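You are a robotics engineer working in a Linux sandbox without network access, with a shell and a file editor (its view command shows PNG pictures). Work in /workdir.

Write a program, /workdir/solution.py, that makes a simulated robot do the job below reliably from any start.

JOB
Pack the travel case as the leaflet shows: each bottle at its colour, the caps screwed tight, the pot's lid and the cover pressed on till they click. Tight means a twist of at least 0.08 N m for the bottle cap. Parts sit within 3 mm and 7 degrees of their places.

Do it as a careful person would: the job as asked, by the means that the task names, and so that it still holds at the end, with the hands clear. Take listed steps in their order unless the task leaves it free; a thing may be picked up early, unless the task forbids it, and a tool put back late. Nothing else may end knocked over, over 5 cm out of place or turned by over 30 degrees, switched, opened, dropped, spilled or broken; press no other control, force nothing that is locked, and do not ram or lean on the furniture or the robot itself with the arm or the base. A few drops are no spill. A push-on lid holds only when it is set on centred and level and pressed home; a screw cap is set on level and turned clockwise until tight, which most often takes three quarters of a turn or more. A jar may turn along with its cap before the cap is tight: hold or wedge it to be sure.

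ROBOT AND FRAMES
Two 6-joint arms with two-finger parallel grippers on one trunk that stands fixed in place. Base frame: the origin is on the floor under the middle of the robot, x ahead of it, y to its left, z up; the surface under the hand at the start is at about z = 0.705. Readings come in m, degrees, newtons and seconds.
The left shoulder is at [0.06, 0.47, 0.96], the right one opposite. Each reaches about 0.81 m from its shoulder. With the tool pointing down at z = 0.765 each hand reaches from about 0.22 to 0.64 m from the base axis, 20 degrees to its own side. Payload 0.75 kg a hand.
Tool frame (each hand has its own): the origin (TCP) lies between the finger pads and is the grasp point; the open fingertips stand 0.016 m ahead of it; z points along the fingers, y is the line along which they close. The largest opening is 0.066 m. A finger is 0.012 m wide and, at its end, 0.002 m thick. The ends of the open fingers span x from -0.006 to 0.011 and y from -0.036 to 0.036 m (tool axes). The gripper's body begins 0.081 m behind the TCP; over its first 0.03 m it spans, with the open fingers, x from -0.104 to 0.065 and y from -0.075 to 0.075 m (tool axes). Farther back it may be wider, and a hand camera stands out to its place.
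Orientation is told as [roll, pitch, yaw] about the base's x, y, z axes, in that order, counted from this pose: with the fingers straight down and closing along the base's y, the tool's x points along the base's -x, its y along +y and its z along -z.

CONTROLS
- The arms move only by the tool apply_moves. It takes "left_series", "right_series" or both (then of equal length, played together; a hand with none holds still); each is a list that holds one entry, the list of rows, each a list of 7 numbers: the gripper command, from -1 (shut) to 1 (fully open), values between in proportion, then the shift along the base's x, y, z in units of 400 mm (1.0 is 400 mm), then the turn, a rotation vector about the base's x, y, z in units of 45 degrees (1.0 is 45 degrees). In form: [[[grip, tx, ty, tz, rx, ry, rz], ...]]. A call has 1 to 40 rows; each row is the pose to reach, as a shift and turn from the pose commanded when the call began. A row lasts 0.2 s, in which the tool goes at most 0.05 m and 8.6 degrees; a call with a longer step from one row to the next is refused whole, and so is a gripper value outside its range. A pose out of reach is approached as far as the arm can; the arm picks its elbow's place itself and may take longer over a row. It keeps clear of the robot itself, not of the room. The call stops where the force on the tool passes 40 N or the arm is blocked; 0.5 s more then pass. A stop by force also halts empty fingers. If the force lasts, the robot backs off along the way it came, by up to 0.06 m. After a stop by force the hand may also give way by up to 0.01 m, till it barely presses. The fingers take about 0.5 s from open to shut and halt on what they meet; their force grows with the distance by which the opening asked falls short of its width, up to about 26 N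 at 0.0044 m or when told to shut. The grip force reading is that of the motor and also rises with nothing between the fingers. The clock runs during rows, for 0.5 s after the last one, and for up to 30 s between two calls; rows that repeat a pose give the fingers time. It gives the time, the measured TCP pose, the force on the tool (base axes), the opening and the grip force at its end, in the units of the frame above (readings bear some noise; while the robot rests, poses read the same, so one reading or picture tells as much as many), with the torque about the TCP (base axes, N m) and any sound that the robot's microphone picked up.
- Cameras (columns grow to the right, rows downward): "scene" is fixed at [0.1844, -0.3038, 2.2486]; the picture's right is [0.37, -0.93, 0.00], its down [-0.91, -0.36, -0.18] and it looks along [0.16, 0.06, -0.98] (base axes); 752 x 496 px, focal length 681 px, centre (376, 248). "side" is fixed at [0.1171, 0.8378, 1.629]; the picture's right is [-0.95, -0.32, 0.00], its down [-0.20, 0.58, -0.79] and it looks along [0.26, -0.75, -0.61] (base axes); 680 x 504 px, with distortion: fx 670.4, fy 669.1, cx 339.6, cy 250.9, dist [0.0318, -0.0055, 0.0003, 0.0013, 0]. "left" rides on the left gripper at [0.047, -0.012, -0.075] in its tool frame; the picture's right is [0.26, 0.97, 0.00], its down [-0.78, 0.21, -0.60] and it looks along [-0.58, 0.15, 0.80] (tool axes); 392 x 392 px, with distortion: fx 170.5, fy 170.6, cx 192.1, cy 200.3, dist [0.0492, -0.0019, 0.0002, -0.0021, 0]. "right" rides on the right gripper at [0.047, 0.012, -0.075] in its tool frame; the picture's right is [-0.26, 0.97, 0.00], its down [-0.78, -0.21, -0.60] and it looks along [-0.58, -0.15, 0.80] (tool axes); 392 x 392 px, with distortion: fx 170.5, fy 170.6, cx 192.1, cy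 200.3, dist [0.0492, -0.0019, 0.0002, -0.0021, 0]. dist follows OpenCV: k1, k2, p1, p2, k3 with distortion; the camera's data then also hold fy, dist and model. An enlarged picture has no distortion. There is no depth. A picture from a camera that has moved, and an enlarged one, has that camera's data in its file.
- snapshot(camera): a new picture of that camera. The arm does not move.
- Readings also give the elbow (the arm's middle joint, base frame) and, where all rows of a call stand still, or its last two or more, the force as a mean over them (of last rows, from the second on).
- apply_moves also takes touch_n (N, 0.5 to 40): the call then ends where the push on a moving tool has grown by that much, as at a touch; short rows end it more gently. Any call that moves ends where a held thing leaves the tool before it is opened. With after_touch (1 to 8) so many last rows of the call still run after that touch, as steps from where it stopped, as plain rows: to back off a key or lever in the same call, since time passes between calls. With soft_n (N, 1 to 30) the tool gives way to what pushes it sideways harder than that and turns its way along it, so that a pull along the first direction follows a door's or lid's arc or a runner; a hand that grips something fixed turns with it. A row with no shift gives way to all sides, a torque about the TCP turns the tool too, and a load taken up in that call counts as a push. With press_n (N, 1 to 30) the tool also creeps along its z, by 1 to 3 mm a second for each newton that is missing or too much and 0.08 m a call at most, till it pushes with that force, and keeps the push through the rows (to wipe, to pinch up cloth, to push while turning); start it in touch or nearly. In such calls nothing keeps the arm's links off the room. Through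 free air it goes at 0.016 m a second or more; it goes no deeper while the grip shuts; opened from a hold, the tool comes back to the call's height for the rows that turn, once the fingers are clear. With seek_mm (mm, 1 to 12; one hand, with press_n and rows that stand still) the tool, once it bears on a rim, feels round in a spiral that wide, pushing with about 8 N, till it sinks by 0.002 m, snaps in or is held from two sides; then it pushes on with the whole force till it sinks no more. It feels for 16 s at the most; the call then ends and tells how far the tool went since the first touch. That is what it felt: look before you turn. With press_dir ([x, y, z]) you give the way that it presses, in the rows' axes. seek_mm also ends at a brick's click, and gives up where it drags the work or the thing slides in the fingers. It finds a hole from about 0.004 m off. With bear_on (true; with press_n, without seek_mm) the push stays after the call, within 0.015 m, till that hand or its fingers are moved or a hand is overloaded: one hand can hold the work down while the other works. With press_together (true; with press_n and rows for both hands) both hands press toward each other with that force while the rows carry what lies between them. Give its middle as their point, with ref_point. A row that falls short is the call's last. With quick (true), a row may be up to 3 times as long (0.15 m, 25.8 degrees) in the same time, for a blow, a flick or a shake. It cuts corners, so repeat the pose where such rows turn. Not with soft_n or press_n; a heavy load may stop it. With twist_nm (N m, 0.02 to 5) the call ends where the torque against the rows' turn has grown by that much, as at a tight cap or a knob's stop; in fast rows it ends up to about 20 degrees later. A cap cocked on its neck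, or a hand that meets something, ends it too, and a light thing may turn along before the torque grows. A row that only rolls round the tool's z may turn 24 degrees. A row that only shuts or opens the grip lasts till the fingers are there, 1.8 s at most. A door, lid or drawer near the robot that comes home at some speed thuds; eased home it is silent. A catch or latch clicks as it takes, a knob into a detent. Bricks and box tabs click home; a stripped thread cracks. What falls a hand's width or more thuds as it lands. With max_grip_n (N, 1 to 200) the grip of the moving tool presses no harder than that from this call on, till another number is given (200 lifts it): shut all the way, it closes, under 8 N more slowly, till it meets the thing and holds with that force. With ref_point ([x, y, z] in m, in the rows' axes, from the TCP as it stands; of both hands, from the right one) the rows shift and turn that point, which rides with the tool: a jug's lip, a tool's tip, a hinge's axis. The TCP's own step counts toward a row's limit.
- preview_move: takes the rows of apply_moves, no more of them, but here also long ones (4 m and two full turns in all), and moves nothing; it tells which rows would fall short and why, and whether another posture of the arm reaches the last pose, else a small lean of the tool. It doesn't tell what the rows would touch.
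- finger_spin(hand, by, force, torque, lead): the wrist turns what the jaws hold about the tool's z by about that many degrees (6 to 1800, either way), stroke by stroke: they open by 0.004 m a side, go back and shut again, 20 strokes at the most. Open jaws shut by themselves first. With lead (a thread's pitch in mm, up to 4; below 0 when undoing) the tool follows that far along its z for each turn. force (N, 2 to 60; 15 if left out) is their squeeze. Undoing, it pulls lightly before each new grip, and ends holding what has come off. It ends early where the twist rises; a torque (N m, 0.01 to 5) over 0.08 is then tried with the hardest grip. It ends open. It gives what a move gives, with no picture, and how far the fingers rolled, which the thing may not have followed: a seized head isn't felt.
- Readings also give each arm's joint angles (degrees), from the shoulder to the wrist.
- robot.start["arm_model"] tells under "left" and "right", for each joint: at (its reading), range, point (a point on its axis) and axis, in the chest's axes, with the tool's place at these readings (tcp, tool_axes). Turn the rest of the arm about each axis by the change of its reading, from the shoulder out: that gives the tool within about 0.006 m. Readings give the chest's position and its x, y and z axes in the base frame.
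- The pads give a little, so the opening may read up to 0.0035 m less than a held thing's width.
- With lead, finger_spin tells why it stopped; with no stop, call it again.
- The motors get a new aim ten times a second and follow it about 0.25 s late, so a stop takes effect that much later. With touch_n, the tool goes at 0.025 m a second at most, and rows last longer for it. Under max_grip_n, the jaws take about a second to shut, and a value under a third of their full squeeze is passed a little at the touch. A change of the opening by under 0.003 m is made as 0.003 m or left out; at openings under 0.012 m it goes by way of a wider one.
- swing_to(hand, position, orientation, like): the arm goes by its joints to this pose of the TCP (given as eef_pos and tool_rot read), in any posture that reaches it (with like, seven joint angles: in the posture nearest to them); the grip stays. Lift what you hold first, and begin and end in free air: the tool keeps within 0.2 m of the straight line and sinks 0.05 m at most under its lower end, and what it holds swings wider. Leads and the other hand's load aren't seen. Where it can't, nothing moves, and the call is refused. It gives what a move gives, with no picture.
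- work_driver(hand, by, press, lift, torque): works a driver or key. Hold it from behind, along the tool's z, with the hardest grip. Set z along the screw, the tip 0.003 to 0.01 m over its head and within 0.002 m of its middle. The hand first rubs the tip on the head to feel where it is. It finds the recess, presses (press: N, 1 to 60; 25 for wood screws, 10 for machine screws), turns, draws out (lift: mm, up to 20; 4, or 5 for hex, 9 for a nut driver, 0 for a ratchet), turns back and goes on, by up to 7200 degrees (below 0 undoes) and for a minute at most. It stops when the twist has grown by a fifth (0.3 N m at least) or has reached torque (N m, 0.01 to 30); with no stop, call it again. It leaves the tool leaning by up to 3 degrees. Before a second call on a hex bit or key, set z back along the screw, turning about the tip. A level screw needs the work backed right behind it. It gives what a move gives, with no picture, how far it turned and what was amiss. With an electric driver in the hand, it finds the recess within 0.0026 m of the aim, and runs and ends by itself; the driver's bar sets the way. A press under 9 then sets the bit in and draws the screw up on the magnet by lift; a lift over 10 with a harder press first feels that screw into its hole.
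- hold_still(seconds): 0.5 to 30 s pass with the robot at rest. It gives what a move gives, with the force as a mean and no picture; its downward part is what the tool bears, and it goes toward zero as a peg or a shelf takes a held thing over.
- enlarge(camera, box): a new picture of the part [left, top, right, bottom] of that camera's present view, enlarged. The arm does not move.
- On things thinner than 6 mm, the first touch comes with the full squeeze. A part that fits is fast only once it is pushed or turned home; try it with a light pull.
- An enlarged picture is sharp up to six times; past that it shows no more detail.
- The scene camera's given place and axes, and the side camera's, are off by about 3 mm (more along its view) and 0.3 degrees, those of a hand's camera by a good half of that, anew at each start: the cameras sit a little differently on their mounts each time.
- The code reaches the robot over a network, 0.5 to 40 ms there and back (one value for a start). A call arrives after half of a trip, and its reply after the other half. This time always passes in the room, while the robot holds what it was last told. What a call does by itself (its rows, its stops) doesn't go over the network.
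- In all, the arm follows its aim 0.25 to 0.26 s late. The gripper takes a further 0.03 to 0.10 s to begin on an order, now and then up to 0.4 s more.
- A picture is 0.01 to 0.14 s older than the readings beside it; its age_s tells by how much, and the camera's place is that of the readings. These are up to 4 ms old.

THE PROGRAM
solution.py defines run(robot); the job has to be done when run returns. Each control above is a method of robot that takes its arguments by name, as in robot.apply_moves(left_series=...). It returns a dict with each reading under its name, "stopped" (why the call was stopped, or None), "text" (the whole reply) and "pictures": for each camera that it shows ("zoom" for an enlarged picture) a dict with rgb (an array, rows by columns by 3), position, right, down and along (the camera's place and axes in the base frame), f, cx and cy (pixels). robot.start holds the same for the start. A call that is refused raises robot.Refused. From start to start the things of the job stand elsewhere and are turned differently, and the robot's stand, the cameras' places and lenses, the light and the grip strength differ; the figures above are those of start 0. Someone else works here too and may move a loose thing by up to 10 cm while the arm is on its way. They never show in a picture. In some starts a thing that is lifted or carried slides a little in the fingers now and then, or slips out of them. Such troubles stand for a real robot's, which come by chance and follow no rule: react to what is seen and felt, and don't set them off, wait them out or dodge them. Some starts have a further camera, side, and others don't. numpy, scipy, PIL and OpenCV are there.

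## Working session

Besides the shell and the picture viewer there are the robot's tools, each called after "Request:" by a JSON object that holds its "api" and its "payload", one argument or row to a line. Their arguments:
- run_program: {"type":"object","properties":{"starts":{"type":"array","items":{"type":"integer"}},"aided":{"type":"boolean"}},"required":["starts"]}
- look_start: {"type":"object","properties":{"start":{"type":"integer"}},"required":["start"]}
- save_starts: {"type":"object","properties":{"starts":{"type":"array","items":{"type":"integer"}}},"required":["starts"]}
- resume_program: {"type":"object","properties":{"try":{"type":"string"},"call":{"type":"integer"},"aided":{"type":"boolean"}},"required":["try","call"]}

Start 0 reads:
time_s: 0.0
left_eef_pos: [0.3398, 0.0997, 0.9836]
left_tool_rot: [0.6, 0.4, -0.1]
left_wrist_force: [-0.8, 0.6, 0.6]
left_moment: [0.0, 0.02, -0.01]
left_width: 0.066
left_grip_force: 0.1
left_joint angles: [52.9, 22.1, 0.0, 74.1, 0.0, 84.6, 52.8]
left_elbow: [0.1609, 0.336, 1.2161]
right_eef_pos: [0.3969, -0.2722, 0.9853]
right_tool_rot: [-0.4, 0.5, 0.1]
right_wrist_force: [-0.4, 0.2, 0.4]
right_moment: [0.03, 0.0, 0.0]
right_width: 0.066
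right_grip_force: 0.0
right_joint angles: [30.5, 7.9, 0.0, 94.4, -0.1, 78.3, 30.3]
right_elbow: [0.146, -0.419, 1.249]
chest position: [0.0, -0.0002, 0.96]
chest axes: [[1.0, -0.0002, 0.0], [0.0002, 1.0, 0.0], [0.0, 0.0, 1.0]]
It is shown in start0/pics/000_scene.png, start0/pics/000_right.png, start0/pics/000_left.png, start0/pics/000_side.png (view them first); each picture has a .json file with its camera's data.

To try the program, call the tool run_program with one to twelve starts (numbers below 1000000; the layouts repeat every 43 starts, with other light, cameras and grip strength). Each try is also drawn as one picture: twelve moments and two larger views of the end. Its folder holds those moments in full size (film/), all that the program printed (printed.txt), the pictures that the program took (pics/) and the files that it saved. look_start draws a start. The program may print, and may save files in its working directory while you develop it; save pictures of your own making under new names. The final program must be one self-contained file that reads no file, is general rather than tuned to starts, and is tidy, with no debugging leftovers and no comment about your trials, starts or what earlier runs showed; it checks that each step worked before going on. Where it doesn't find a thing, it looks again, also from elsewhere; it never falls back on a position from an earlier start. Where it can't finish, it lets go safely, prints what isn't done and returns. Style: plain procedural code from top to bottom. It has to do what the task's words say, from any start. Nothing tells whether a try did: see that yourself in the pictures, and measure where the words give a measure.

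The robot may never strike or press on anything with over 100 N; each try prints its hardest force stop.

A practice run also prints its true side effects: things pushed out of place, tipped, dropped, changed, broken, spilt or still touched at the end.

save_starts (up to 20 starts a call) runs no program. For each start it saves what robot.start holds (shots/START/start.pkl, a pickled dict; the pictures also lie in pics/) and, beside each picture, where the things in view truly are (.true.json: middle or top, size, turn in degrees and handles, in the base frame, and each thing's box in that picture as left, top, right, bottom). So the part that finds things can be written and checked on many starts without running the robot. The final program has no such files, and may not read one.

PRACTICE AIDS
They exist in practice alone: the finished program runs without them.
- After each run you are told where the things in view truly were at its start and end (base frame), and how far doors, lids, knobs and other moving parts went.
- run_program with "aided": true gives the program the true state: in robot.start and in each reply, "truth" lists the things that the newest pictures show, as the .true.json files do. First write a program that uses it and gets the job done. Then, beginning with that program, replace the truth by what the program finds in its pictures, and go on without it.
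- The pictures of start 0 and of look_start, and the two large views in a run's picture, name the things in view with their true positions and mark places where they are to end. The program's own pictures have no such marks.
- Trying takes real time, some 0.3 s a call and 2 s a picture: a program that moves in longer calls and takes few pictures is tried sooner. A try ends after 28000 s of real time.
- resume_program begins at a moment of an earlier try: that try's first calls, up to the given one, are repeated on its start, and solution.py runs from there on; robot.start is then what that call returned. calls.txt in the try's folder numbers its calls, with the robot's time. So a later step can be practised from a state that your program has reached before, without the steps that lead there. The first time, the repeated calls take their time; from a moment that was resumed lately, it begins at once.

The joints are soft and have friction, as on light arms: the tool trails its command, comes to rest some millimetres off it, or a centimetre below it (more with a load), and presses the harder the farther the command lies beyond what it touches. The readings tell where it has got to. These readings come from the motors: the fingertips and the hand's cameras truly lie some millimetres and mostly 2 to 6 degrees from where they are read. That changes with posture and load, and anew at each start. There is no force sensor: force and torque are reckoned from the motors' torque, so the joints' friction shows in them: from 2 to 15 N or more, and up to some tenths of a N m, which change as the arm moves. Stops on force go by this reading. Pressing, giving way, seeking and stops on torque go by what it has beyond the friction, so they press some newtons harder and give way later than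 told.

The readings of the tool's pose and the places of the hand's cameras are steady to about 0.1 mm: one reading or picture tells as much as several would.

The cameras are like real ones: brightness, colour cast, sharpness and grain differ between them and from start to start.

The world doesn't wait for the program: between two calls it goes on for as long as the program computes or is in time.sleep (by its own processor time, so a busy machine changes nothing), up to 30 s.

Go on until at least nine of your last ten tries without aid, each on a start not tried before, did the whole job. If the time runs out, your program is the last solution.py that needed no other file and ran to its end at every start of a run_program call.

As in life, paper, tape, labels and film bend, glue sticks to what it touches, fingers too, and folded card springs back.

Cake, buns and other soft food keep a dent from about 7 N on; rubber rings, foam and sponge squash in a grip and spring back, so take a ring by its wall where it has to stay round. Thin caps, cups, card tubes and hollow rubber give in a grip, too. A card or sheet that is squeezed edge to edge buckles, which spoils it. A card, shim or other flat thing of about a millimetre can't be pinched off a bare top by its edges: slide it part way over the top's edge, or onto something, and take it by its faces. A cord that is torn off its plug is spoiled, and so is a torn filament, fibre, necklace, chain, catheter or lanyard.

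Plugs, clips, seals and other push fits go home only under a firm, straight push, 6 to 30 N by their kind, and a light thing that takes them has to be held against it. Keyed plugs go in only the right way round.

```bash
cd /workdir; ls -laR . | head -60; for f in start0/pics/*.json; do echo $f; cat $f; echo; done; nproc; free -g; python3 -V
```

```text
.:
total 16
drwxr-xr-x  4 agent agent 4096 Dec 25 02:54 .
drwxr-xr-x 22 root  root  4096 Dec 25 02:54 ..
drwxr-xr-x  2 agent agent 4096 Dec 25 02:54 pics
drwxr-xr-x  3 agent agent 4096 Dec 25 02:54 start0

./pics:
total 8
drwxr-xr-x 2 agent agent 4096 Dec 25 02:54 .
drwxr-xr-x 4 agent agent 4096 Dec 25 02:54 ..

./start0:
total 12
drwxr-xr-x 3 agent agent 4096 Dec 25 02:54 .
drwxr-xr-x 4 agent agent 4096 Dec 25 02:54 ..
drwxr-xr-x 2 agent agent 4096 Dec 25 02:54 pics

./start0/pics:
total 1460
drwxr-xr-x 2 agent agent   4096 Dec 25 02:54 .
drwxr-xr-x 3 agent agent   4096 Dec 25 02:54 ..
-rw-r--r-- 1 agent agent    275 Jan  1  1970 000_left.json
-rw-r--r-- 1 agent agent 221760 Jan  1  1970 000_left.png
-rw-r--r-- 1 agent agent    277 Jan  1  1970 000_right.json
-rw-r--r-- 1 agent agent 197238 Jan  1  1970 000_right.png
-rw-r--r-- 1 agent agent    199 Jan  1  1970 000_scene.json
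-rw-r--r-- 1 agent agent 633262 Jan  1  1970 000_scene.png
-rw-r--r-- 1 agent agent    273 Jan  1  1970 000_side.json
-rw-r--r-- 1 agent agent 405695 Jan  1  1970 000_side.png
start0/pics/000_left.json
{"position": [0.2938, 0.0868, 1.0588], "right": [-0.2533, 0.9673, 0.0116], "down": [0.78, 0.1972, 0.5938], "along": [0.5721, 0.1595, -0.8045], "f": 170.5, "cx": 192.1, "cy": 200.3, "fy": 170.6, "dist": [0.0492, -0.0019, 0.0002, -0.0021, 0], "model": "radial", "age_s": 0.025}
start0/pics/000_right.json
{"position": [0.35, -0.2595, 1.0603], "right": [0.2558, 0.9667, -0.0085], "down": [0.7803, -0.2013, 0.5921], "along": [0.5707, -0.158, -0.8058], "f": 170.5, "cx": 192.1, "cy": 200.3, "fy": 170.6, "dist": [0.0492, -0.0019, 0.0002, -0.0021, 0], "model": "radial", "age_s": 0.019}
start0/pics/000_scene.json
{"position": [0.1844, -0.3038, 2.2486], "right": [0.3696, -0.9292, 0.0], "down": [-0.9148, -0.3639, -0.1752], "along": [0.1628, 0.0648, -0.9845], "f": 681.4, "cx": 376.0, "cy": 248.0, "age_s": 0.045}
start0/pics/000_side.json
{"position": [0.1171, 0.8378, 1.629], "right": [-0.9461, -0.324, 0.0], "down": [-0.197, 0.5752, -0.7939], "along": [0.2572, -0.7511, -0.608], "f": 670.4, "cx": 339.6, "cy": 250.9, "fy": 669.1, "dist": [0.0318, -0.0055, 0.0003, 0.0013, 0], "model": "radial", "age_s": 0.023}
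2
               total        used        free      shared  buff/cache   available
Mem:               3           0           3           0           0           3
Swap:              0           0           0
Python 3.13.15
```

View /workdir/start0/pics/000_scene.png

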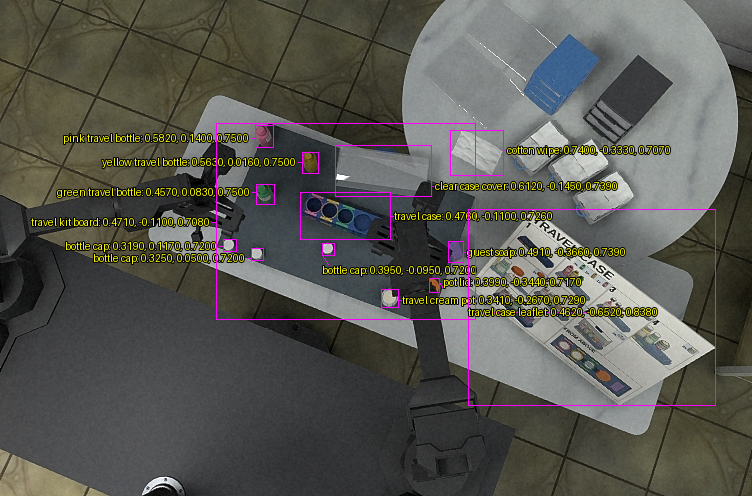

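View /workdir/start0/pics/000_right.png

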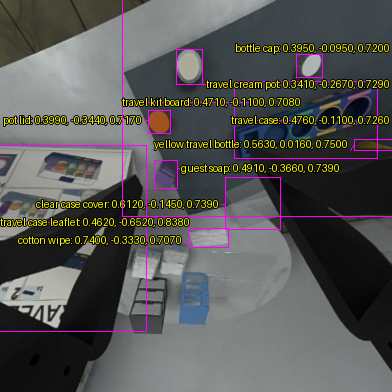

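View /workdir/start0/pics/000_left.png

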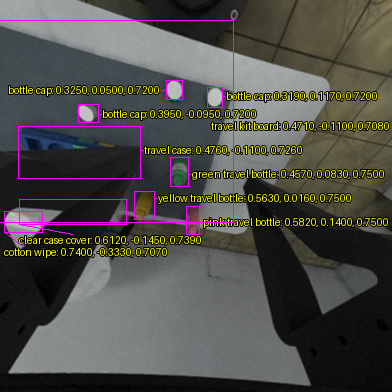

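View /workdir/start0/pics/000_side.png

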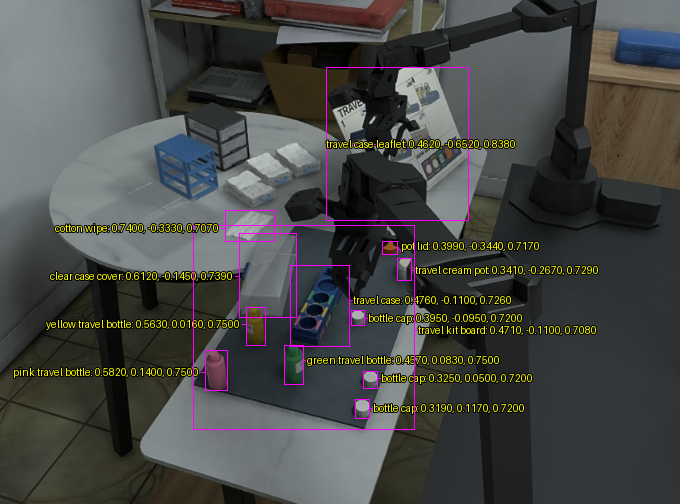

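Request:
{"api": "save_starts", "payload": {
  "starts": [0,1,2,3,4,5,6,7,8,9,10,11,12,13,14,15,16,17,18,19]
}}

```text
shots/0: start.pkl, pics/000_scene.true.json, pics/000_right.true.json, pics/000_left.true.json, pics/000_side.true.json
shots/1: start.pkl, pics/000_scene.true.json, pics/000_right.true.json, pics/000_left.true.json, pics/000_side.true.json
shots/2: start.pkl, pics/000_scene.true.json, pics/000_right.true.json, pics/000_left.true.json, pics/000_side.true.json
shots/3: start.pkl, pics/000_scene.true.json, pics/000_right.true.json, pics/000_left.true.json, pics/000_side.true.json
shots/4: start.pkl, pics/000_scene.true.json, pics/000_right.true.json, pics/000_left.true.json, pics/000_side.true.json
shots/5: start.pkl, pics/000_scene.true.json, pics/000_right.true.json, pics/000_left.true.json, pics/000_side.true.json
shots/6: start.pkl, pics/000_scene.true.json, pics/000_right.true.json, pics/000_left.true.json, pics/000_side.true.json
shots/7: start.pkl, pics/000_scene.true.json, pics/000_right.true.json, pics/000_left.true.json, pics/000_side.true.json
shots/8: start.pkl, pics/000_scene.true.json, pics/000_right.true.json, pics/000_left.true.json, pics/000_side.true.json
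shots/9: start.pkl, pics/000_scene.true.json, pics/000_right.true.json, pics/000_left.true.json, pics/000_side.true.json
shots/10: start.pkl, pics/000_scene.true.json, pics/000_right.true.json, pics/000_left.true.json, pics/000_side.true.json
shots/11: start.pkl, pics/000_scene.true.json, pics/000_right.true.json, pics/000_left.true.json, pics/000_side.true.json
shots/12: start.pkl, pics/000_scene.true.json, pics/000_right.true.json, pics/000_left.true.json, pics/000_side.true.json
shots/13: start.pkl, pics/000_scene.true.json, pics/000_right.true.json, pics/000_left.true.json, pics/000_side.true.json
shots/14: start.pkl, pics/000_scene.true.json, pics/000_right.true.json, pics/000_left.true.json, pics/000_side.true.json
shots/15: start.pkl, pics/000_scene.true.json, pics/000_right.true.json, pics/000_left.true.json, pics/000_side.true.json
shots/16: start.pkl, pics/000_scene.true.json, pics/000_right.true.json, pics/000_left.true.json, pics/000_side.true.json
shots/17: start.pkl, pics/000_scene.true.json, pics/000_right.true.json, pics/000_left.true.json, pics/000_side.true.json
shots/18: start.pkl, pics/000_scene.true.json, pics/000_right.true.json, pics/000_left.true.json, pics/000_side.true.json
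shots/19: start.pkl, pics/000_scene.true.json, pics/000_right.true.json, pics/000_left.true.json, pics/000_side.true.json
```

```bash
cd /workdir; cat > solution.py <<'EOF'
import numpy as np
from PIL import Image
def run(robot):
    s = robot.start
    for k,v in s.items():
        if k not in ('pictures',):
            print(k, ':', v)
    print({c:{k:(v if k!='rgb' else v.shape) for k,v in p.items()} for c,p in s['pictures'].items()})
    for i,box in enumerate([[470,205,720,410],[480,210,610,320],[560,270,720,380],[530,310,650,410],[290,130,440,250],[370,230,480,320],[210,110,340,270]]):
        r = robot.enlarge(camera='scene', box=box)
        p = r['pictures']['zoom']
        print({k:(v if k!='rgb' else v.shape) for k,v in p.items()})
        print(r['text'])
    r = robot.enlarge(camera='side', box=[230,220,420,360])
    r = robot.enlarge(camera='side', box=[190,290,390,430])
    print(r.keys())
EOF
```

```text
(no output)
```

Request:
{"api": "run_program", "payload": {
  "starts": [0],
  "aided": true
}}

```text
start 0: the program ran to its end; ended at 0 s after 9 calls; force stops 0; side effects: none; picture: runs/002_start0/film.png
truly, at the start (base frame, m): travel case middle [0.476, -0.11, 0.726], turned -89.0 degrees; pink travel bottle middle [0.582, 0.14, 0.75], turned 28.0 degrees; yellow travel bottle middle [0.563, 0.016, 0.75], turned 125.0 degrees; green travel bottle middle [0.457, 0.083, 0.75], turned -79.0 degrees; travel cream pot middle [0.341, -0.267, 0.729], turned 75.0 degrees; guest soap middle [0.491, -0.366, 0.739], turned -51.0 degrees; bottle cap middle [0.395, -0.095, 0.72], turned -28.0 degrees; bottle cap middle [0.325, 0.05, 0.72], turned -52.0 degrees; bottle cap middle [0.319, 0.117, 0.72], turned -178.0 degrees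; pot lid middle [0.399, -0.344, 0.717], turned 69.0 degrees; clear case cover middle [0.612, -0.145, 0.739], turned 103.0 degrees; travel kit board middle [0.471, -0.11, 0.708], turned -89.0 degrees; travel case leaflet middle [0.462, -0.652, 0.838], turned -107.0 degrees; cotton wipe middle [0.74, -0.333, 0.707], its own corners [[0.699, -0.383, 0.706], [0.764, -0.39, 0.708], [0.78, -0.283, 0.706], [0.715, -0.276, 0.707]], 100% lying open
truly, at the end (base frame, m): travel case middle [0.476, -0.11, 0.726], turned -89.0 degrees; pink travel bottle middle [0.582, 0.14, 0.75], turned 28.0 degrees; yellow travel bottle middle [0.563, 0.016, 0.75], turned 125.0 degrees; green travel bottle middle [0.457, 0.083, 0.75], turned -79.0 degrees; travel cream pot middle [0.341, -0.267, 0.729], turned 75.0 degrees; guest soap middle [0.491, -0.366, 0.739], turned -51.0 degrees; bottle cap middle [0.395, -0.095, 0.72], turned -28.0 degrees; bottle cap middle [0.325, 0.05, 0.72], turned -52.0 degrees; bottle cap middle [0.319, 0.117, 0.72], turned -178.0 degrees; pot lid middle [0.399, -0.344, 0.717], turned 69.0 degrees; clear case cover middle [0.612, -0.145, 0.739], turned 103.0 degrees; travel kit board middle [0.471, -0.11, 0.708], turned -89.0 degrees; travel case leaflet middle [0.462, -0.652, 0.838], turned -107.0 degrees; cotton wipe middle [0.74, -0.333, 0.707], its own corners [[0.699, -0.383, 0.706], [0.764, -0.39, 0.708], [0.78, -0.283, 0.706], [0.715, -0.276, 0.707]], 100% lying open
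 array([-0.197 ,  0.5752, -0.7939]), 'along': array([ 0.2572, -0.7511, -0.608 ]), 'f': 670.4, 'cx': 339.6, 'cy': 250.9, 'fy': 669.1, 'dist': array([ 0.0318, -0.0055,  0.0003,  0.0013,  0.    ]), 'model': 'radial', 'age_s': 0.023, 'rgb': (504, 680, 3)}}
{'position': array([ 0.1844, -0.3038,  2.2486]), 'right': array([ 0.3696, -0.9292,  0.    ]), 'down': array([-0.9148, -0.3639, -0.1752]), 'along': array([ 0.1628,  0.0648, -0.9845]), 'f': 1648.6, 'cx': -153.9, 'cy': 104.0, 'age_s': 0.018, 'rgb': (496, 752, 3)}
2.42 times; it has an f, cx and cy of its own
{'position': array([ 0.1844, -0.3038,  2.2486]), 'right': array([ 0.3696, -0.9292,  0.    ]), 'down': array([-0.9148, -0.3639, -0.1752]), 'along': array([ 0.1628,  0.0648, -0.9845]), 'f': 3072.4, 'cx': -386.0, 'cy': 171.3, 'age_s': 0.028, 'rgb': (496, 752, 3)}
4.51 times; it has an f, cx and cy of its own
{'position': array([ 0.1844, -0.3038,  2.2486]), 'right': array([ 0.3696, -0.9292,  0.    ]), 'down': array([-0.9148, -0.3639, -0.1752]), 'along': array([ 0.1628,  0.0648, -0.9845]), 'f': 3072.4, 'cx': -814.4, 'cy': -99.2, 'age_s': 0.015, 'rgb': (496, 752, 3)}
4.51 times; it has an f, cx and cy of its own
{'position': array([ 0.1844, -0.3038,  2.2486]), 'right': array([ 0.3696, -0.9292,  0.    ]), 'down': array([-0.9148, -0.3639, -0.1752]), 'along': array([ 0.1628,  0.0648, -0.9845]), 'f': 3379.6, 'cx': -685.4, 'cy': -307.5, 'age_s': 0.015, 'rgb': (496, 752, 3)}
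4.96 times; it has an f, cx and cy of its own
{'position': array([ 0.1844, -0.3038,  2.2486]), 'right': array([ 0.3696, -0.9292,  0.    ]), 'down': array([-0.9148, -0.3639, -0.1752]), 'along': array([ 0.1628,  0.0648, -0.9845]), 'f': 2816.3, 'cx': 421.5, 'cy': 487.7, 'age_s': 0.035, 'rgb': (496, 752, 3)}
4.13 times; it has an f, cx and cy of its own
{'position': array([ 0.1844, -0.3038,  2.2486]), 'right': array([ 0.3696, -0.9292,  0.    ]), 'down': array([-0.9148, -0.3639, -0.1752]), 'along': array([ 0.1628,  0.0648, -0.9845]), 'f': 3755.1, 'cx': 106.0, 'cy': 99.2, 'age_s': 0.045, 'rgb': (496, 752, 3)}
5.51 times; it has an f, cx and cy of its own
{'position': array([ 0.1844, -0.3038,  2.2486]), 'right': array([ 0.3696, -0.9292,  0.    ]), 'down': array([-0.9148, -0.3639, -0.1752]), 'along': array([ 0.1628,  0.0648, -0.9845]), 'f': 2112.3, 'cx': 689.1, 'cy': 427.8, 'age_s': 0.031, 'rgb': (496, 752, 3)}
3.10 times; it has an f, cx and cy of its own
dict_keys(['stopped', 'text', '3.40 times; it has an f, cx and cy of its own', 'truth', 'pictures'])
```

```bash
cd /workdir; ls -R runs; cat runs/002_start0/printed.txt | cut -c1-3500; cat runs/002_start0/calls.txt; cat shots/0/pics/000_scene.true.json
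```

```text
runs:
002_start0

runs/002_start0:
calls.txt
film
film.png
pics
printed.txt
solution.py

runs/002_start0/film:
00_0s.png
01_0s.png
02_0s.png
03_0s.png
04_0s.png
05_0s.png
06_0s.png
07_0s.png
08_0s.png
09_0s.png
10_0s.png
11_0s.png

runs/002_start0/pics:
000_left.json
000_left.png
000_right.json
000_right.png
000_scene.json
000_scene.png
000_side.json
000_side.png
001_zoom.json
001_zoom.png
002_zoom.json
002_zoom.png
003_zoom.json
003_zoom.png
004_zoom.json
004_zoom.png
005_zoom.json
005_zoom.png
006_zoom.json
006_zoom.png
007_zoom.json
007_zoom.png
008_zoom.json
008_zoom.png
009_zoom.json
009_zoom.png
stopped : None
text : time_s: 0.0
left_eef_pos: [0.3398, 0.0997, 0.9836]
left_tool_rot: [0.6, 0.4, -0.1]
left_wrist_force: [-0.8, 0.6, 0.6]
left_moment: [0.0, 0.02, -0.01]
left_width: 0.066
left_grip_force: 0.1
left_joint angles: [52.9, 22.1, 0.0, 74.1, 0.0, 84.6, 52.8]
left_elbow: [0.1609, 0.336, 1.2161]
right_eef_pos: [0.3969, -0.2722, 0.9853]
right_tool_rot: [-0.4, 0.5, 0.1]
right_wrist_force: [-0.4, 0.2, 0.4]
right_moment: [0.03, 0.0, 0.0]
right_width: 0.066
right_grip_force: 0.0
right_joint angles: [30.5, 7.9, 0.0, 94.4, -0.1, 78.3, 30.3]
right_elbow: [0.146, -0.419, 1.249]
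chest position: [0.0, -0.0002, 0.96]
chest axes: [[1.0, -0.0002, 0.0], [0.0002, 1.0, 0.0], [0.0, 0.0, 1.0]]
time_s : 0.0
left_eef_pos : [0.3398, 0.0997, 0.9836]
left_tool_rot : [0.6, 0.4, -0.1]
left_wrist_force : [-0.8, 0.6, 0.6]
left_moment : [0.0, 0.02, -0.01]
left_width : 0.066
left_grip_force : 0.1
left_joint angles : [52.9, 22.1, 0.0, 74.1, 0.0, 84.6, 52.8]
left_elbow : [0.1609, 0.336, 1.2161]
right_eef_pos : [0.3969, -0.2722, 0.9853]
right_tool_rot : [-0.4, 0.5, 0.1]
right_wrist_force : [-0.4, 0.2, 0.4]
right_moment : [0.03, 0.0, 0.0]
right_width : 0.066
right_grip_force : 0.0
right_joint angles : [30.5, 7.9, 0.0, 94.4, -0.1, 78.3, 30.3]
right_elbow : [0.146, -0.419, 1.249]
chest position : [0.0, -0.0002, 0.96]
chest axes : [[1.0, -0.0002, 0.0], [0.0002, 1.0, 0.0], [0.0, 0.0, 1.0]]
truth : [{'name': 'travel case', 'centre': [0.476, -0.11, 0.726], 'size': [0.208, 0.056, 0.03], 'yaw': -89.0, 'tilt': 0, 'foot_top_z': [0.711, 0.741]}, {'name': 'pink travel bottle', 'centre': [0.582, 0.14, 0.75], 'size': [0.032, 0.032, 0.078], 'yaw': 28.0, 'tilt': 0, 'foot_top_z': [0.711, 0.789]}, {'name': 'yellow travel bottle', 'centre': [0.563, 0.016, 0.75], 'size': [0.032, 0.032, 0.078], 'yaw': 125.0, 'tilt': 0, 'foot_top_z': [0.711, 0.789]}, {'name': 'green travel bottle', 'centre': [0.457, 0.083, 0.75], 'size': [0.032, 0.032, 0.078], 'yaw': -79.0, 'tilt': 0, 'foot_top_z': [0.711, 0.789]}, {'name': 'travel cream pot', 'centre': [0.341, -0.267, 0.729], 'size': [0.038, 0.038, 0.036], 'yaw': 75.0, 'tilt': 0, 'foot_top_z': [0.711, 0.746]}, {'name': 'guest soap', 'centre': [0.491, -0.366, 0.739], 'size': [0.022, 0.036, 0.056], 'yaw': -51.0, 'tilt': 0, 'foot_top_z': [0.711, 0.767]}, {'name': 'bottle cap', 'centre': [0.395, -0.095, 0.72], 'size': [0.025, 0.025, 0.018], 'yaw': -28.0, 'tilt':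 0, 'foot_top_z': [0.711, 0.729]}, {'name': 'bottle cap', 'centre': [0.325, 0.05, 0.72], 'size': [0.025, 0.025, 0.018], 'yaw': -52.0, 'tilt': 0, 'foot_top_z': [0.711, 0.729]}, {'name': 'bottle cap', 'centre': [0.319, 0.117, 0.72], 'size': [0.025, 0.025, 0.018], 'yaw': -178.0, 'tilt': 0, 'foot_top_z': [0.711, 0.729]}, {'name': 'pot lid', 'centre': [0.399, -0.344, 0.717], 'size': [0.038, 0.038, 0.013], 'yaw': 69.0, 'tilt': 0, 'foot_top_z': [0.711, 0.724]}, {'name': 'clear case cover', 'centre': [0.612, -0.145, 0.739], 'size': [0.208, 0.056, 0.096], 'yaw': 103.0, 'tilt': 90, 'foot_top_z': [0.711, 0.767]}, {'name': 'travel kit board', 'centre': [0.471, -0.11, 0.708], 'size': [0.52, 0.32, 0.006], 'yaw': -89.0, 'tilt': 0, 'foot_top_z': [0.705, 0.711]}, {'name': 'travel case leaflet', 'centre': [0.462, -0.652, 0.838], 'size': [0.42, 0.193, 0.265], 'yaw': -107.0, 'tilt': 0, 'foot_top_z': [0.705, 0.97]}, {'name': 'cotton wipe', 'centre': [0.74, -0.333, 0.707], 'corners': [[0.78, -0.283, 0.706], [0.715, -0.276, 0.707], [0.699, -0.383, 0.706], [0.764, -0.39, 0.708]], 'top_z': 0.708, 'own_corners': [[0.699, -0.383, 0.706], [0.764, -0.39, 0.708], [0.78, -0.283, 0.706], [0.715, -0.276, 0.707]], 'lies_open': 1.0}]
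arm_model : {'left': {'at': [52.92, 22.11, 0.0, 74.06, -0.01, 84.58, 52.78], 'range': [[-175.0, 175.0], [-104.0, 70.0], [0.0, 0.0], [2.0, 178.0], [-175.0, 175.0], [-105.0, 126.0], [-175.0, 175.0]], 'point': [[0.06, 0.47, -0.048], [0.06, 0.47, 0.0], [0.06, 0.47, 0.0], [0.1613, 0.3359, 0.2555], [0.2812, 0.1773, 0.2341], [0.3412, 0.098, 0.2233], [0.3404, 0.0991, 0.1186]], 'axis': [[0.0, 0.0, -1.0], [0.7978, 0.6029, 0.0], [0.0, 0.0, 0.0], [0.7978, 0.6029, 0.0], [-0.5995, 0.7932, 0.1074], [0.7978, 0.6029, 0.0002], [0.0077, -0.0105, 0.9999]], 'slides': [False, False, False, False, False, False, False], 'tcp': [0.3397, 0.1001, 0.0236], 'tool_axes': [[-1.0, 0.0016, 0.0069], [0.0016, 0.9999, 0.0105], [-0.0069, 0.0105, -0.9999]]}, 'right': {'at': [30.45, 7.85, 0.0, 94.45, -0.09, 78.34, 30.34], 'range': [[-175.0, 175.0], [-104.0, 70.0], [0.0, 0.0], [2.0, 178.0], [-175.0, 175.0], [-105.0, 126.0], [-175.0, 175.0]], 'point': [[0.06, -0.47, -0.0481], [0.06, -0.47, 0.0], [0.06, -0.47, 0.0], [0.1462, -0.4193, 0.289], [0.3146, -0.3203, 0.2464], [0.3989, -0.2708, 0.2251], [0.398, -0.2715, 0.1204]], 'axis': [[0.0, 0.0, 1.0], [-0.5068, 0.8621, 0.0], [0.0, 0.0, 0.0], [-0.5068, 0.8621, 0.0], [0.8423, 0.4952, -0.213], [-0.5071, 0.8619, -0.0015], [-0.0088, -0.0069, -0.9999]], 'slides': [False, False, False, False, False, False, False], 'tcp': [0.3972, -0.2722, 0.0254], 'tool_axes': [[-1.0, -0.0015, 0.008], [-0.0015, 1.0, -0.0069], [-0.008, -0.0069, -0.9999]]}}
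{'scene': {'position': array([ 0.1844, -0.3038,  2.2486]), 'right': array([ 0.3696, -0.9292,  0.    ]), 'down': array([-0.9148, -0.3639, -0.1752]), 'along': array([ 0.1628,  0.0648, -0.9845]), 'f': 681.4, 'cx': 376.0, 'cy': 248.0, 'age_s': 0.045, 'rgb': (496, 752, 3)}, 'right': {'position': array([ 0.35  , -0.2595,  1.0603]), 'right': array([ 0.2558,  0.9667, -0.0085]), 'down': array([ 0.7803, -0.2013,  0.5921]), 'along': array([ 0.5707, -0.158 , -0.8058]), 'f': 170.5, 'cx': 192.1, 'cy': 200.3, 'fy': 170.6, 'dist': array([ 0.0492, -0.0019,  0.0002, -0.0021,  0.    ]), 'model': 'radial', 'age_s': 0.019, 'rgb': (392, 392, 3)}, 'left': {'position': array([0.2938, 0.0868, 1.0588]), 'right': array([-0.2533,  0.9673,  0.0116]), 'down': array([0.78  , 0.1972, 0.5938]), 'along': array([ 0.5721,  0.1595, -0.8045]), 'f': 170.5, 'cx': 192.1, 'cy': 200.3, 'fy': 170.6, 'dist': array([ 0.0492, -0.0019,  0.0002, -0.0021,  0.    ]), 'model': 'radial', 'age_s': 0.025, 'rgb': (392, 392, 3)}, 'side': {'position': array([0.1171, 0.8378, 1.629 ]), 'right': array([-0.9461, -0.324 ,  0.    ]), 'down': array([-0.197 ,  0.5752, -0.7939]), 'along': array([ 0.2572, -0.7511, -0.608 ]), 'f': 670.4, 'cx': 339.6, 'cy': 250.9, 'fy': 669.1, 'dist': array([ 0.0318, -0.0055,  0.0003,  0.0013,  0.    ]), 'model': 'radial', 'age_s': 0.023, 'rgb': (504, 680, 3)}}
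{'position': array([ 0.1844, -0.3038,  2.2486]), 'right': array([ 0.3696, -0.9292,  0.    ]), 'down': array([-0.9148, -0.3639, -0.1752]), 'along': array([ 0.1628,  0.0648, -0.9845]), 'f': 1648.6, 'cx': -153.9, 'cy': 104.0, 'age_s': 0.018, 'rgb': (496, 752, 3)}
2.42 times; it has an f, cx and cy of its own
{'position': array([ 0.1844, -0.3038,  2.2486]), 'right': array([ 0.3696, -0.9292,  0.    ]), 'down': array([-0.9148, -0.3639, -0.1752]), 'along': array([ 0.1628,  0.0648, -0.9845]), 'f': 3072.4, 'cx': -386.0, 'cy': 171.3, 'age_s': 0.028, 'rgb': (496, 752, 3)}
4.51 times; it has an f, cx and cy of its own
{'position': array([ 0.1844, -0.3038,  2.2486]), 'right': array([ 0.3696, -0.9292,  0.    ]), 'down': array([-0.9148, -0.3639, -0.1752]), 'along': array([ 0.1628,  0.0648, -0.9845]), 'f': 3072.4, 'cx': -814.4, 'cy': -99.2, 'age_s': 0.015, 'rgb': (496, 752, 3)}
4.51 times; it has an f, cx and cy of its own
{'position': array([ 0.1844, -0.3038,  2.2486]), 'right': array([ 0.3696, -0.9292,  0.    ]), 'down': array([-0.9148, -0.3639, -0.1752]), 'along': array([ 0.1628,  0.0648, -0.9845]), 'f': 3379.6, 'cx': -685.4, 'cy': -307.5, 'age_s': 0.015, 'rgb': (496, 752, 3)}
4.96 times; it has an f, cx and cy of its own
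{'position': array([ 0.1844, -0.3038,  2.2486]), 'right': array([ 0.3696, -0.9292,  0.    ]), 'down': array([-0.9148, -0.3639, -0.1752]), 'along': array([ 0.1628,  0.0648, -0.9845]), 'f': 2816.3, 'cx': 421.5, 'cy': 487.7, 'age_s': 0.035, 'rgb': (496, 752, 3)}
4.13 times; it has an f, cx and cy of its own
{'position': array([ 0.1844, -0.3038,  2.2486]), 'right': array([ 0.3696, -0.9292,  0.    ]), 'down': array([-0.9148, -0.3639, -0.1752]), 'along': array([ 0.1628,  0.0648, -0.9845]), 'f': 3755.1, 'cx': 106.0, 'cy': 99.2, 'age_s': 0.045, 'rgb': (496, 752, 3)}
5.51 times; it has an f, cx and cy of its own
{'position': array([ 0.1844, -0.3038,  2.2486]), 'right': array([ 0.3696, -0.9292,  0.    ]), 'down': array([-0.9148, -0.3639, -0.1752]), 'along': array([ 0.1628,  0.0648, -0.9845]), 'f': 2112.3, 'cx': 689.1, 'cy': 427.8, 'age_s': 0.031, 'rgb': (496, 752, 3)}
3.10 times; it has an f, cx and cy of its own
dict_keys(['stopped', 'text', '3.40 times; it has an f, cx and cy of its own', 'truth', 'pictures'])
1 0.0 s enlarge
2 0.1 s enlarge
3 0.1 s enlarge
4 0.1 s enlarge
5 0.1 s enlarge
6 0.1 s enlarge
7 0.1 s enlarge
8 0.1 s enlarge
9 0.2 s enlarge
{"time_s": 0.0, "things": [{"name": "travel case", "centre": [0.476, -0.11, 0.726], "size": [0.208, 0.056, 0.03], "yaw": -89.0, "tilt": 0, "foot_top_z": [0.711, 0.741], "box": [300, 192, 390, 239]}, {"name": "pink travel bottle", "centre": [0.582, 0.14, 0.75], "size": [0.032, 0.032, 0.078], "yaw": 28.0, "tilt": 0, "foot_top_z": [0.711, 0.789], "box": [255, 125, 273, 147]}, {"name": "yellow travel bottle", "centre": [0.563, 0.016, 0.75], "size": [0.032, 0.032, 0.078], "yaw": 125.0, "tilt": 0, "foot_top_z": [0.711, 0.789], "box": [302, 152, 318, 173]}, {"name": "green travel bottle", "centre": [0.457, 0.083, 0.75], "size": [0.032, 0.032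, 0.078], "yaw": -79.0, "tilt": 0, "foot_top_z": [0.711, 0.789], "box": [256, 184, 274, 204]}, {"name": "travel cream pot", "centre": [0.341, -0.267, 0.729], "size": [0.038, 0.038, 0.036], "yaw": 75.0, "tilt": 0, "foot_top_z": [0.711, 0.746], "box": [381, 289, 398, 307]}, {"name": "guest soap", "centre": [0.491, -0.366, 0.739], "size": [0.022, 0.036, 0.056], "yaw": -51.0, "tilt": 0, "foot_top_z": [0.711, 0.767], "box": [448, 241, 463, 262]}, {"name": "bottle cap", "centre": [0.395, -0.095, 0.72], "size": [0.025, 0.025, 0.018], "yaw": -28.0, "tilt": 0, "foot_top_z": [0.711, 0.729], "box": [322, 243, 334, 255]}, {"name": "bottle cap", "centre": [0.325, 0.05, 0.72], "size": [0.025, 0.025, 0.018], "yaw": -52.0, "tilt": 0, "foot_top_z": [0.711, 0.729], "box": [251, 248, 263, 260]}, {"name": "bottle cap", "centre": [0.319, 0.117, 0.72], "size": [0.025, 0.025, 0.018], "yaw": -178.0, "tilt": 0, "foot_top_z": [0.711, 0.729], "box": [223, 239, 236, 251]}, {"name": "pot lid", "centre": [0.399, -0.344, 0.717], "size": [0.038, 0.038, 0.013], "yaw": 69.0, "tilt": 0, "foot_top_z": [0.711, 0.724], "box": [429, 278, 439, 292]}, {"name": "clear case cover", "centre": [0.612, -0.145, 0.739], "size": [0.208, 0.056, 0.096], "yaw": 103.0, "tilt": 90, "foot_top_z": [0.711, 0.767], "box": [335, 145, 431, 196]}, {"name": "travel kit board", "centre": [0.471, -0.11, 0.708], "size": [0.52, 0.32, 0.006], "yaw": -89.0, "tilt": 0, "foot_top_z": [0.705, 0.711], "box": [216, 123, 475, 319]}, {"name": "travel case leaflet", "centre": [0.462, -0.652, 0.838], "size": [0.42, 0.193, 0.265], "yaw": -107.0, "tilt": 0, "foot_top_z": [0.705, 0.97], "box": [468, 209, 715, 405]}, {"name": "cotton wipe", "centre": [0.74, -0.333, 0.707], "corners": [[0.78, -0.283, 0.706], [0.715, -0.276, 0.707], [0.699, -0.383, 0.706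], [0.764, -0.39, 0.708]], "top_z": 0.708, "own_corners": [[0.699, -0.383, 0.706], [0.764, -0.39, 0.708], [0.78, -0.283, 0.706], [0.715, -0.276, 0.707]], "lies_open": 1.0, "box": [450, 130, 503, 175]}]}
```

View /workdir/runs/002_start0/pics/001_zoom.png

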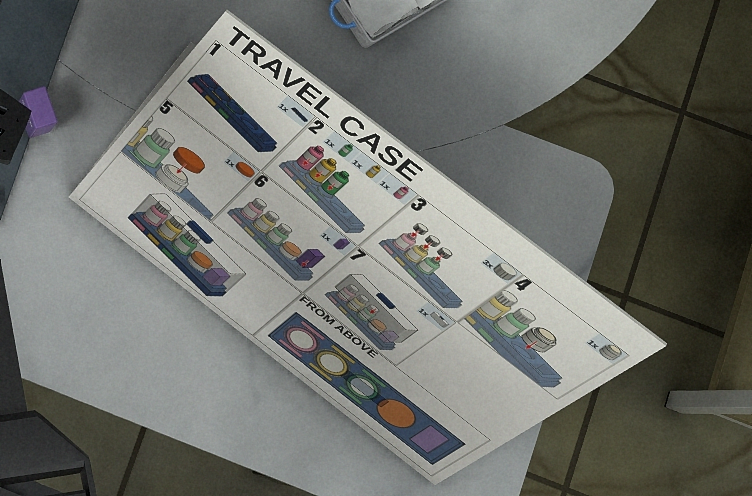

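View /workdir/runs/002_start0/pics/002_zoom.png

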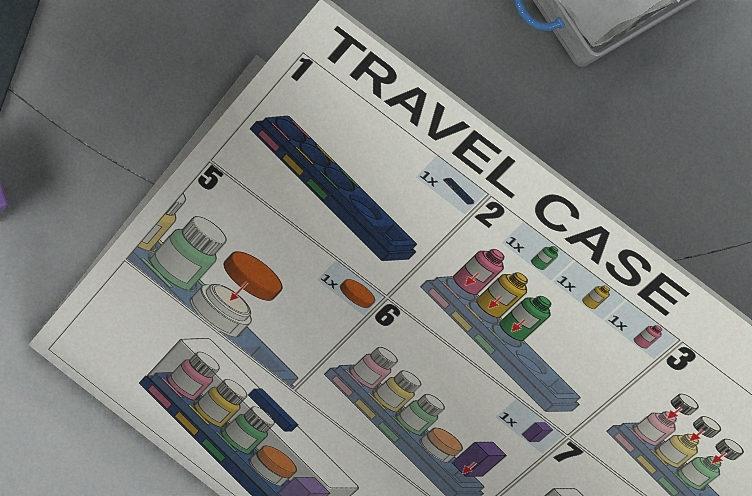

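View /workdir/runs/002_start0/pics/003_zoom.png

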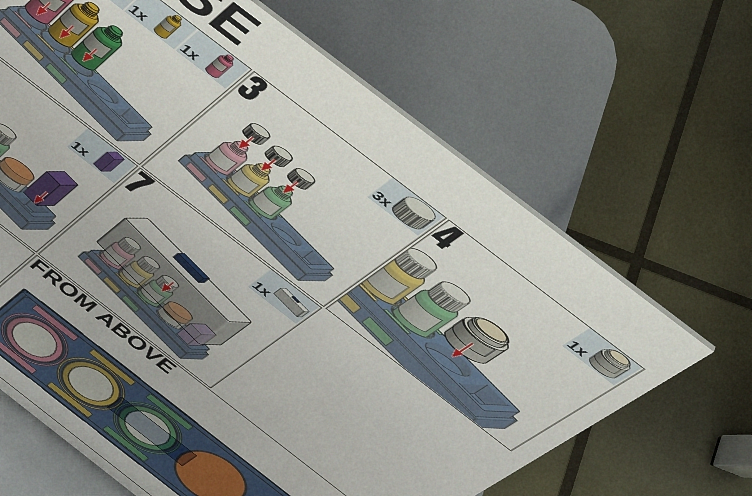

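View /workdir/runs/002_start0/pics/004_zoom.png

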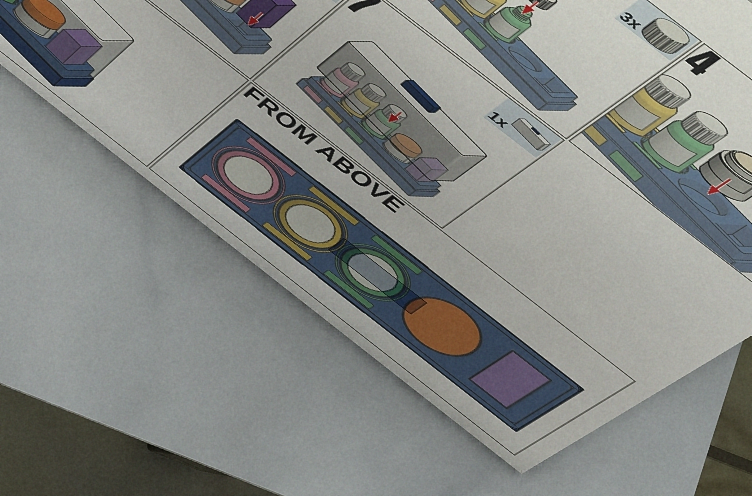

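View /workdir/runs/002_start0/pics/005_zoom.png

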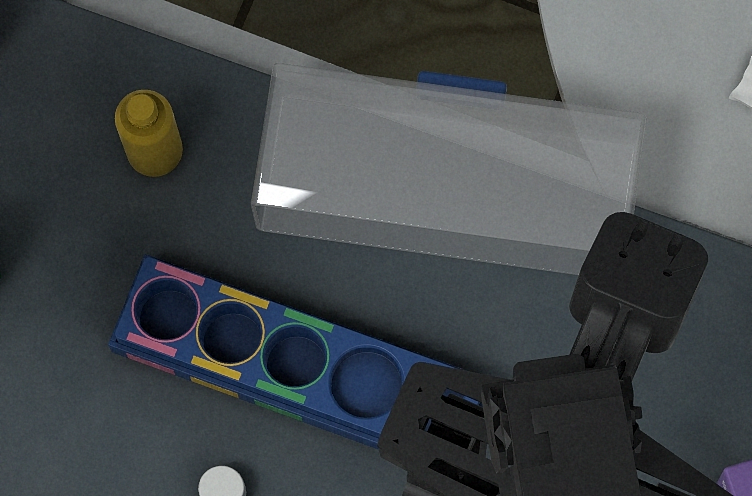

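View /workdir/runs/002_start0/pics/008_zoom.png

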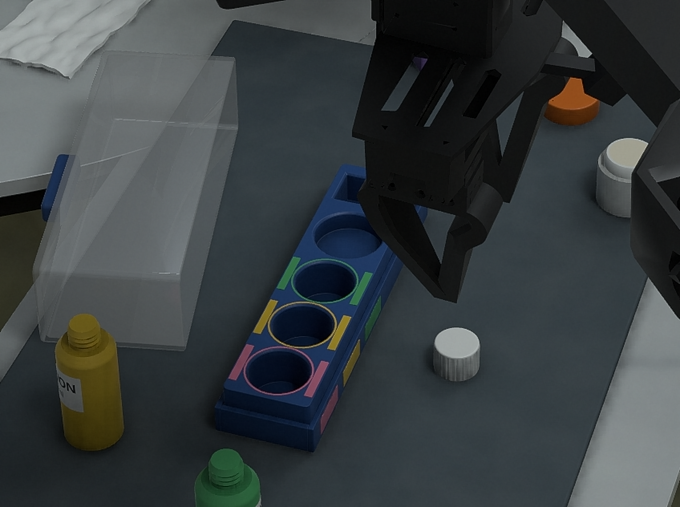

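View /workdir/runs/002_start0/pics/009_zoom.png

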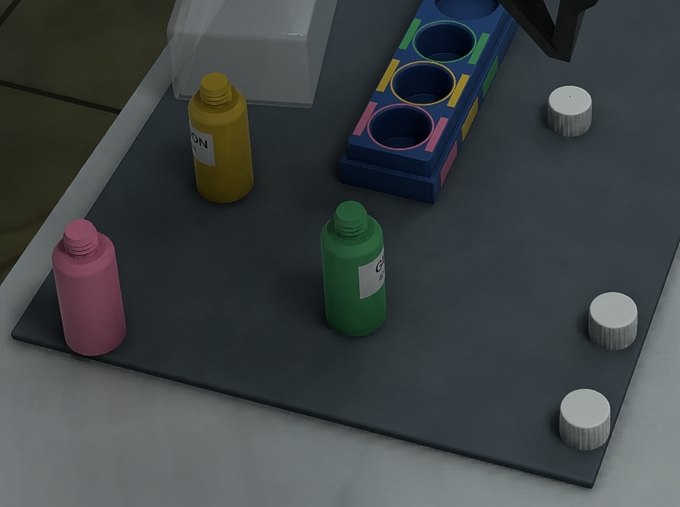

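Request:
{"api": "save_starts", "payload": {
  "starts": [20,21,22,23,24,25,26,27,28,29]
}}

```text
shots/20: start.pkl, pics/000_scene.true.json, pics/000_right.true.json, pics/000_left.true.json, pics/000_side.true.json
shots/21: start.pkl, pics/000_scene.true.json, pics/000_right.true.json, pics/000_left.true.json, pics/000_side.true.json
shots/22: start.pkl, pics/000_scene.true.json, pics/000_right.true.json, pics/000_left.true.json, pics/000_side.true.json
shots/23: start.pkl, pics/000_scene.true.json, pics/000_right.true.json, pics/000_left.true.json, pics/000_side.true.json
shots/24: start.pkl, pics/000_scene.true.json, pics/000_right.true.json, pics/000_left.true.json, pics/000_side.true.json
shots/25: start.pkl, pics/000_scene.true.json, pics/000_right.true.json, pics/000_left.true.json, pics/000_side.true.json
shots/26: start.pkl, pics/000_scene.true.json, pics/000_right.true.json, pics/000_left.true.json, pics/000_side.true.json
shots/27: start.pkl, pics/000_scene.true.json, pics/000_right.true.json, pics/000_left.true.json, pics/000_side.true.json
shots/28: start.pkl, pics/000_scene.true.json, pics/000_right.true.json, pics/000_left.true.json, pics/000_side.true.json
shots/29: start.pkl, pics/000_scene.true.json, pics/000_right.true.json, pics/000_left.true.json, pics/000_side.true.json
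```

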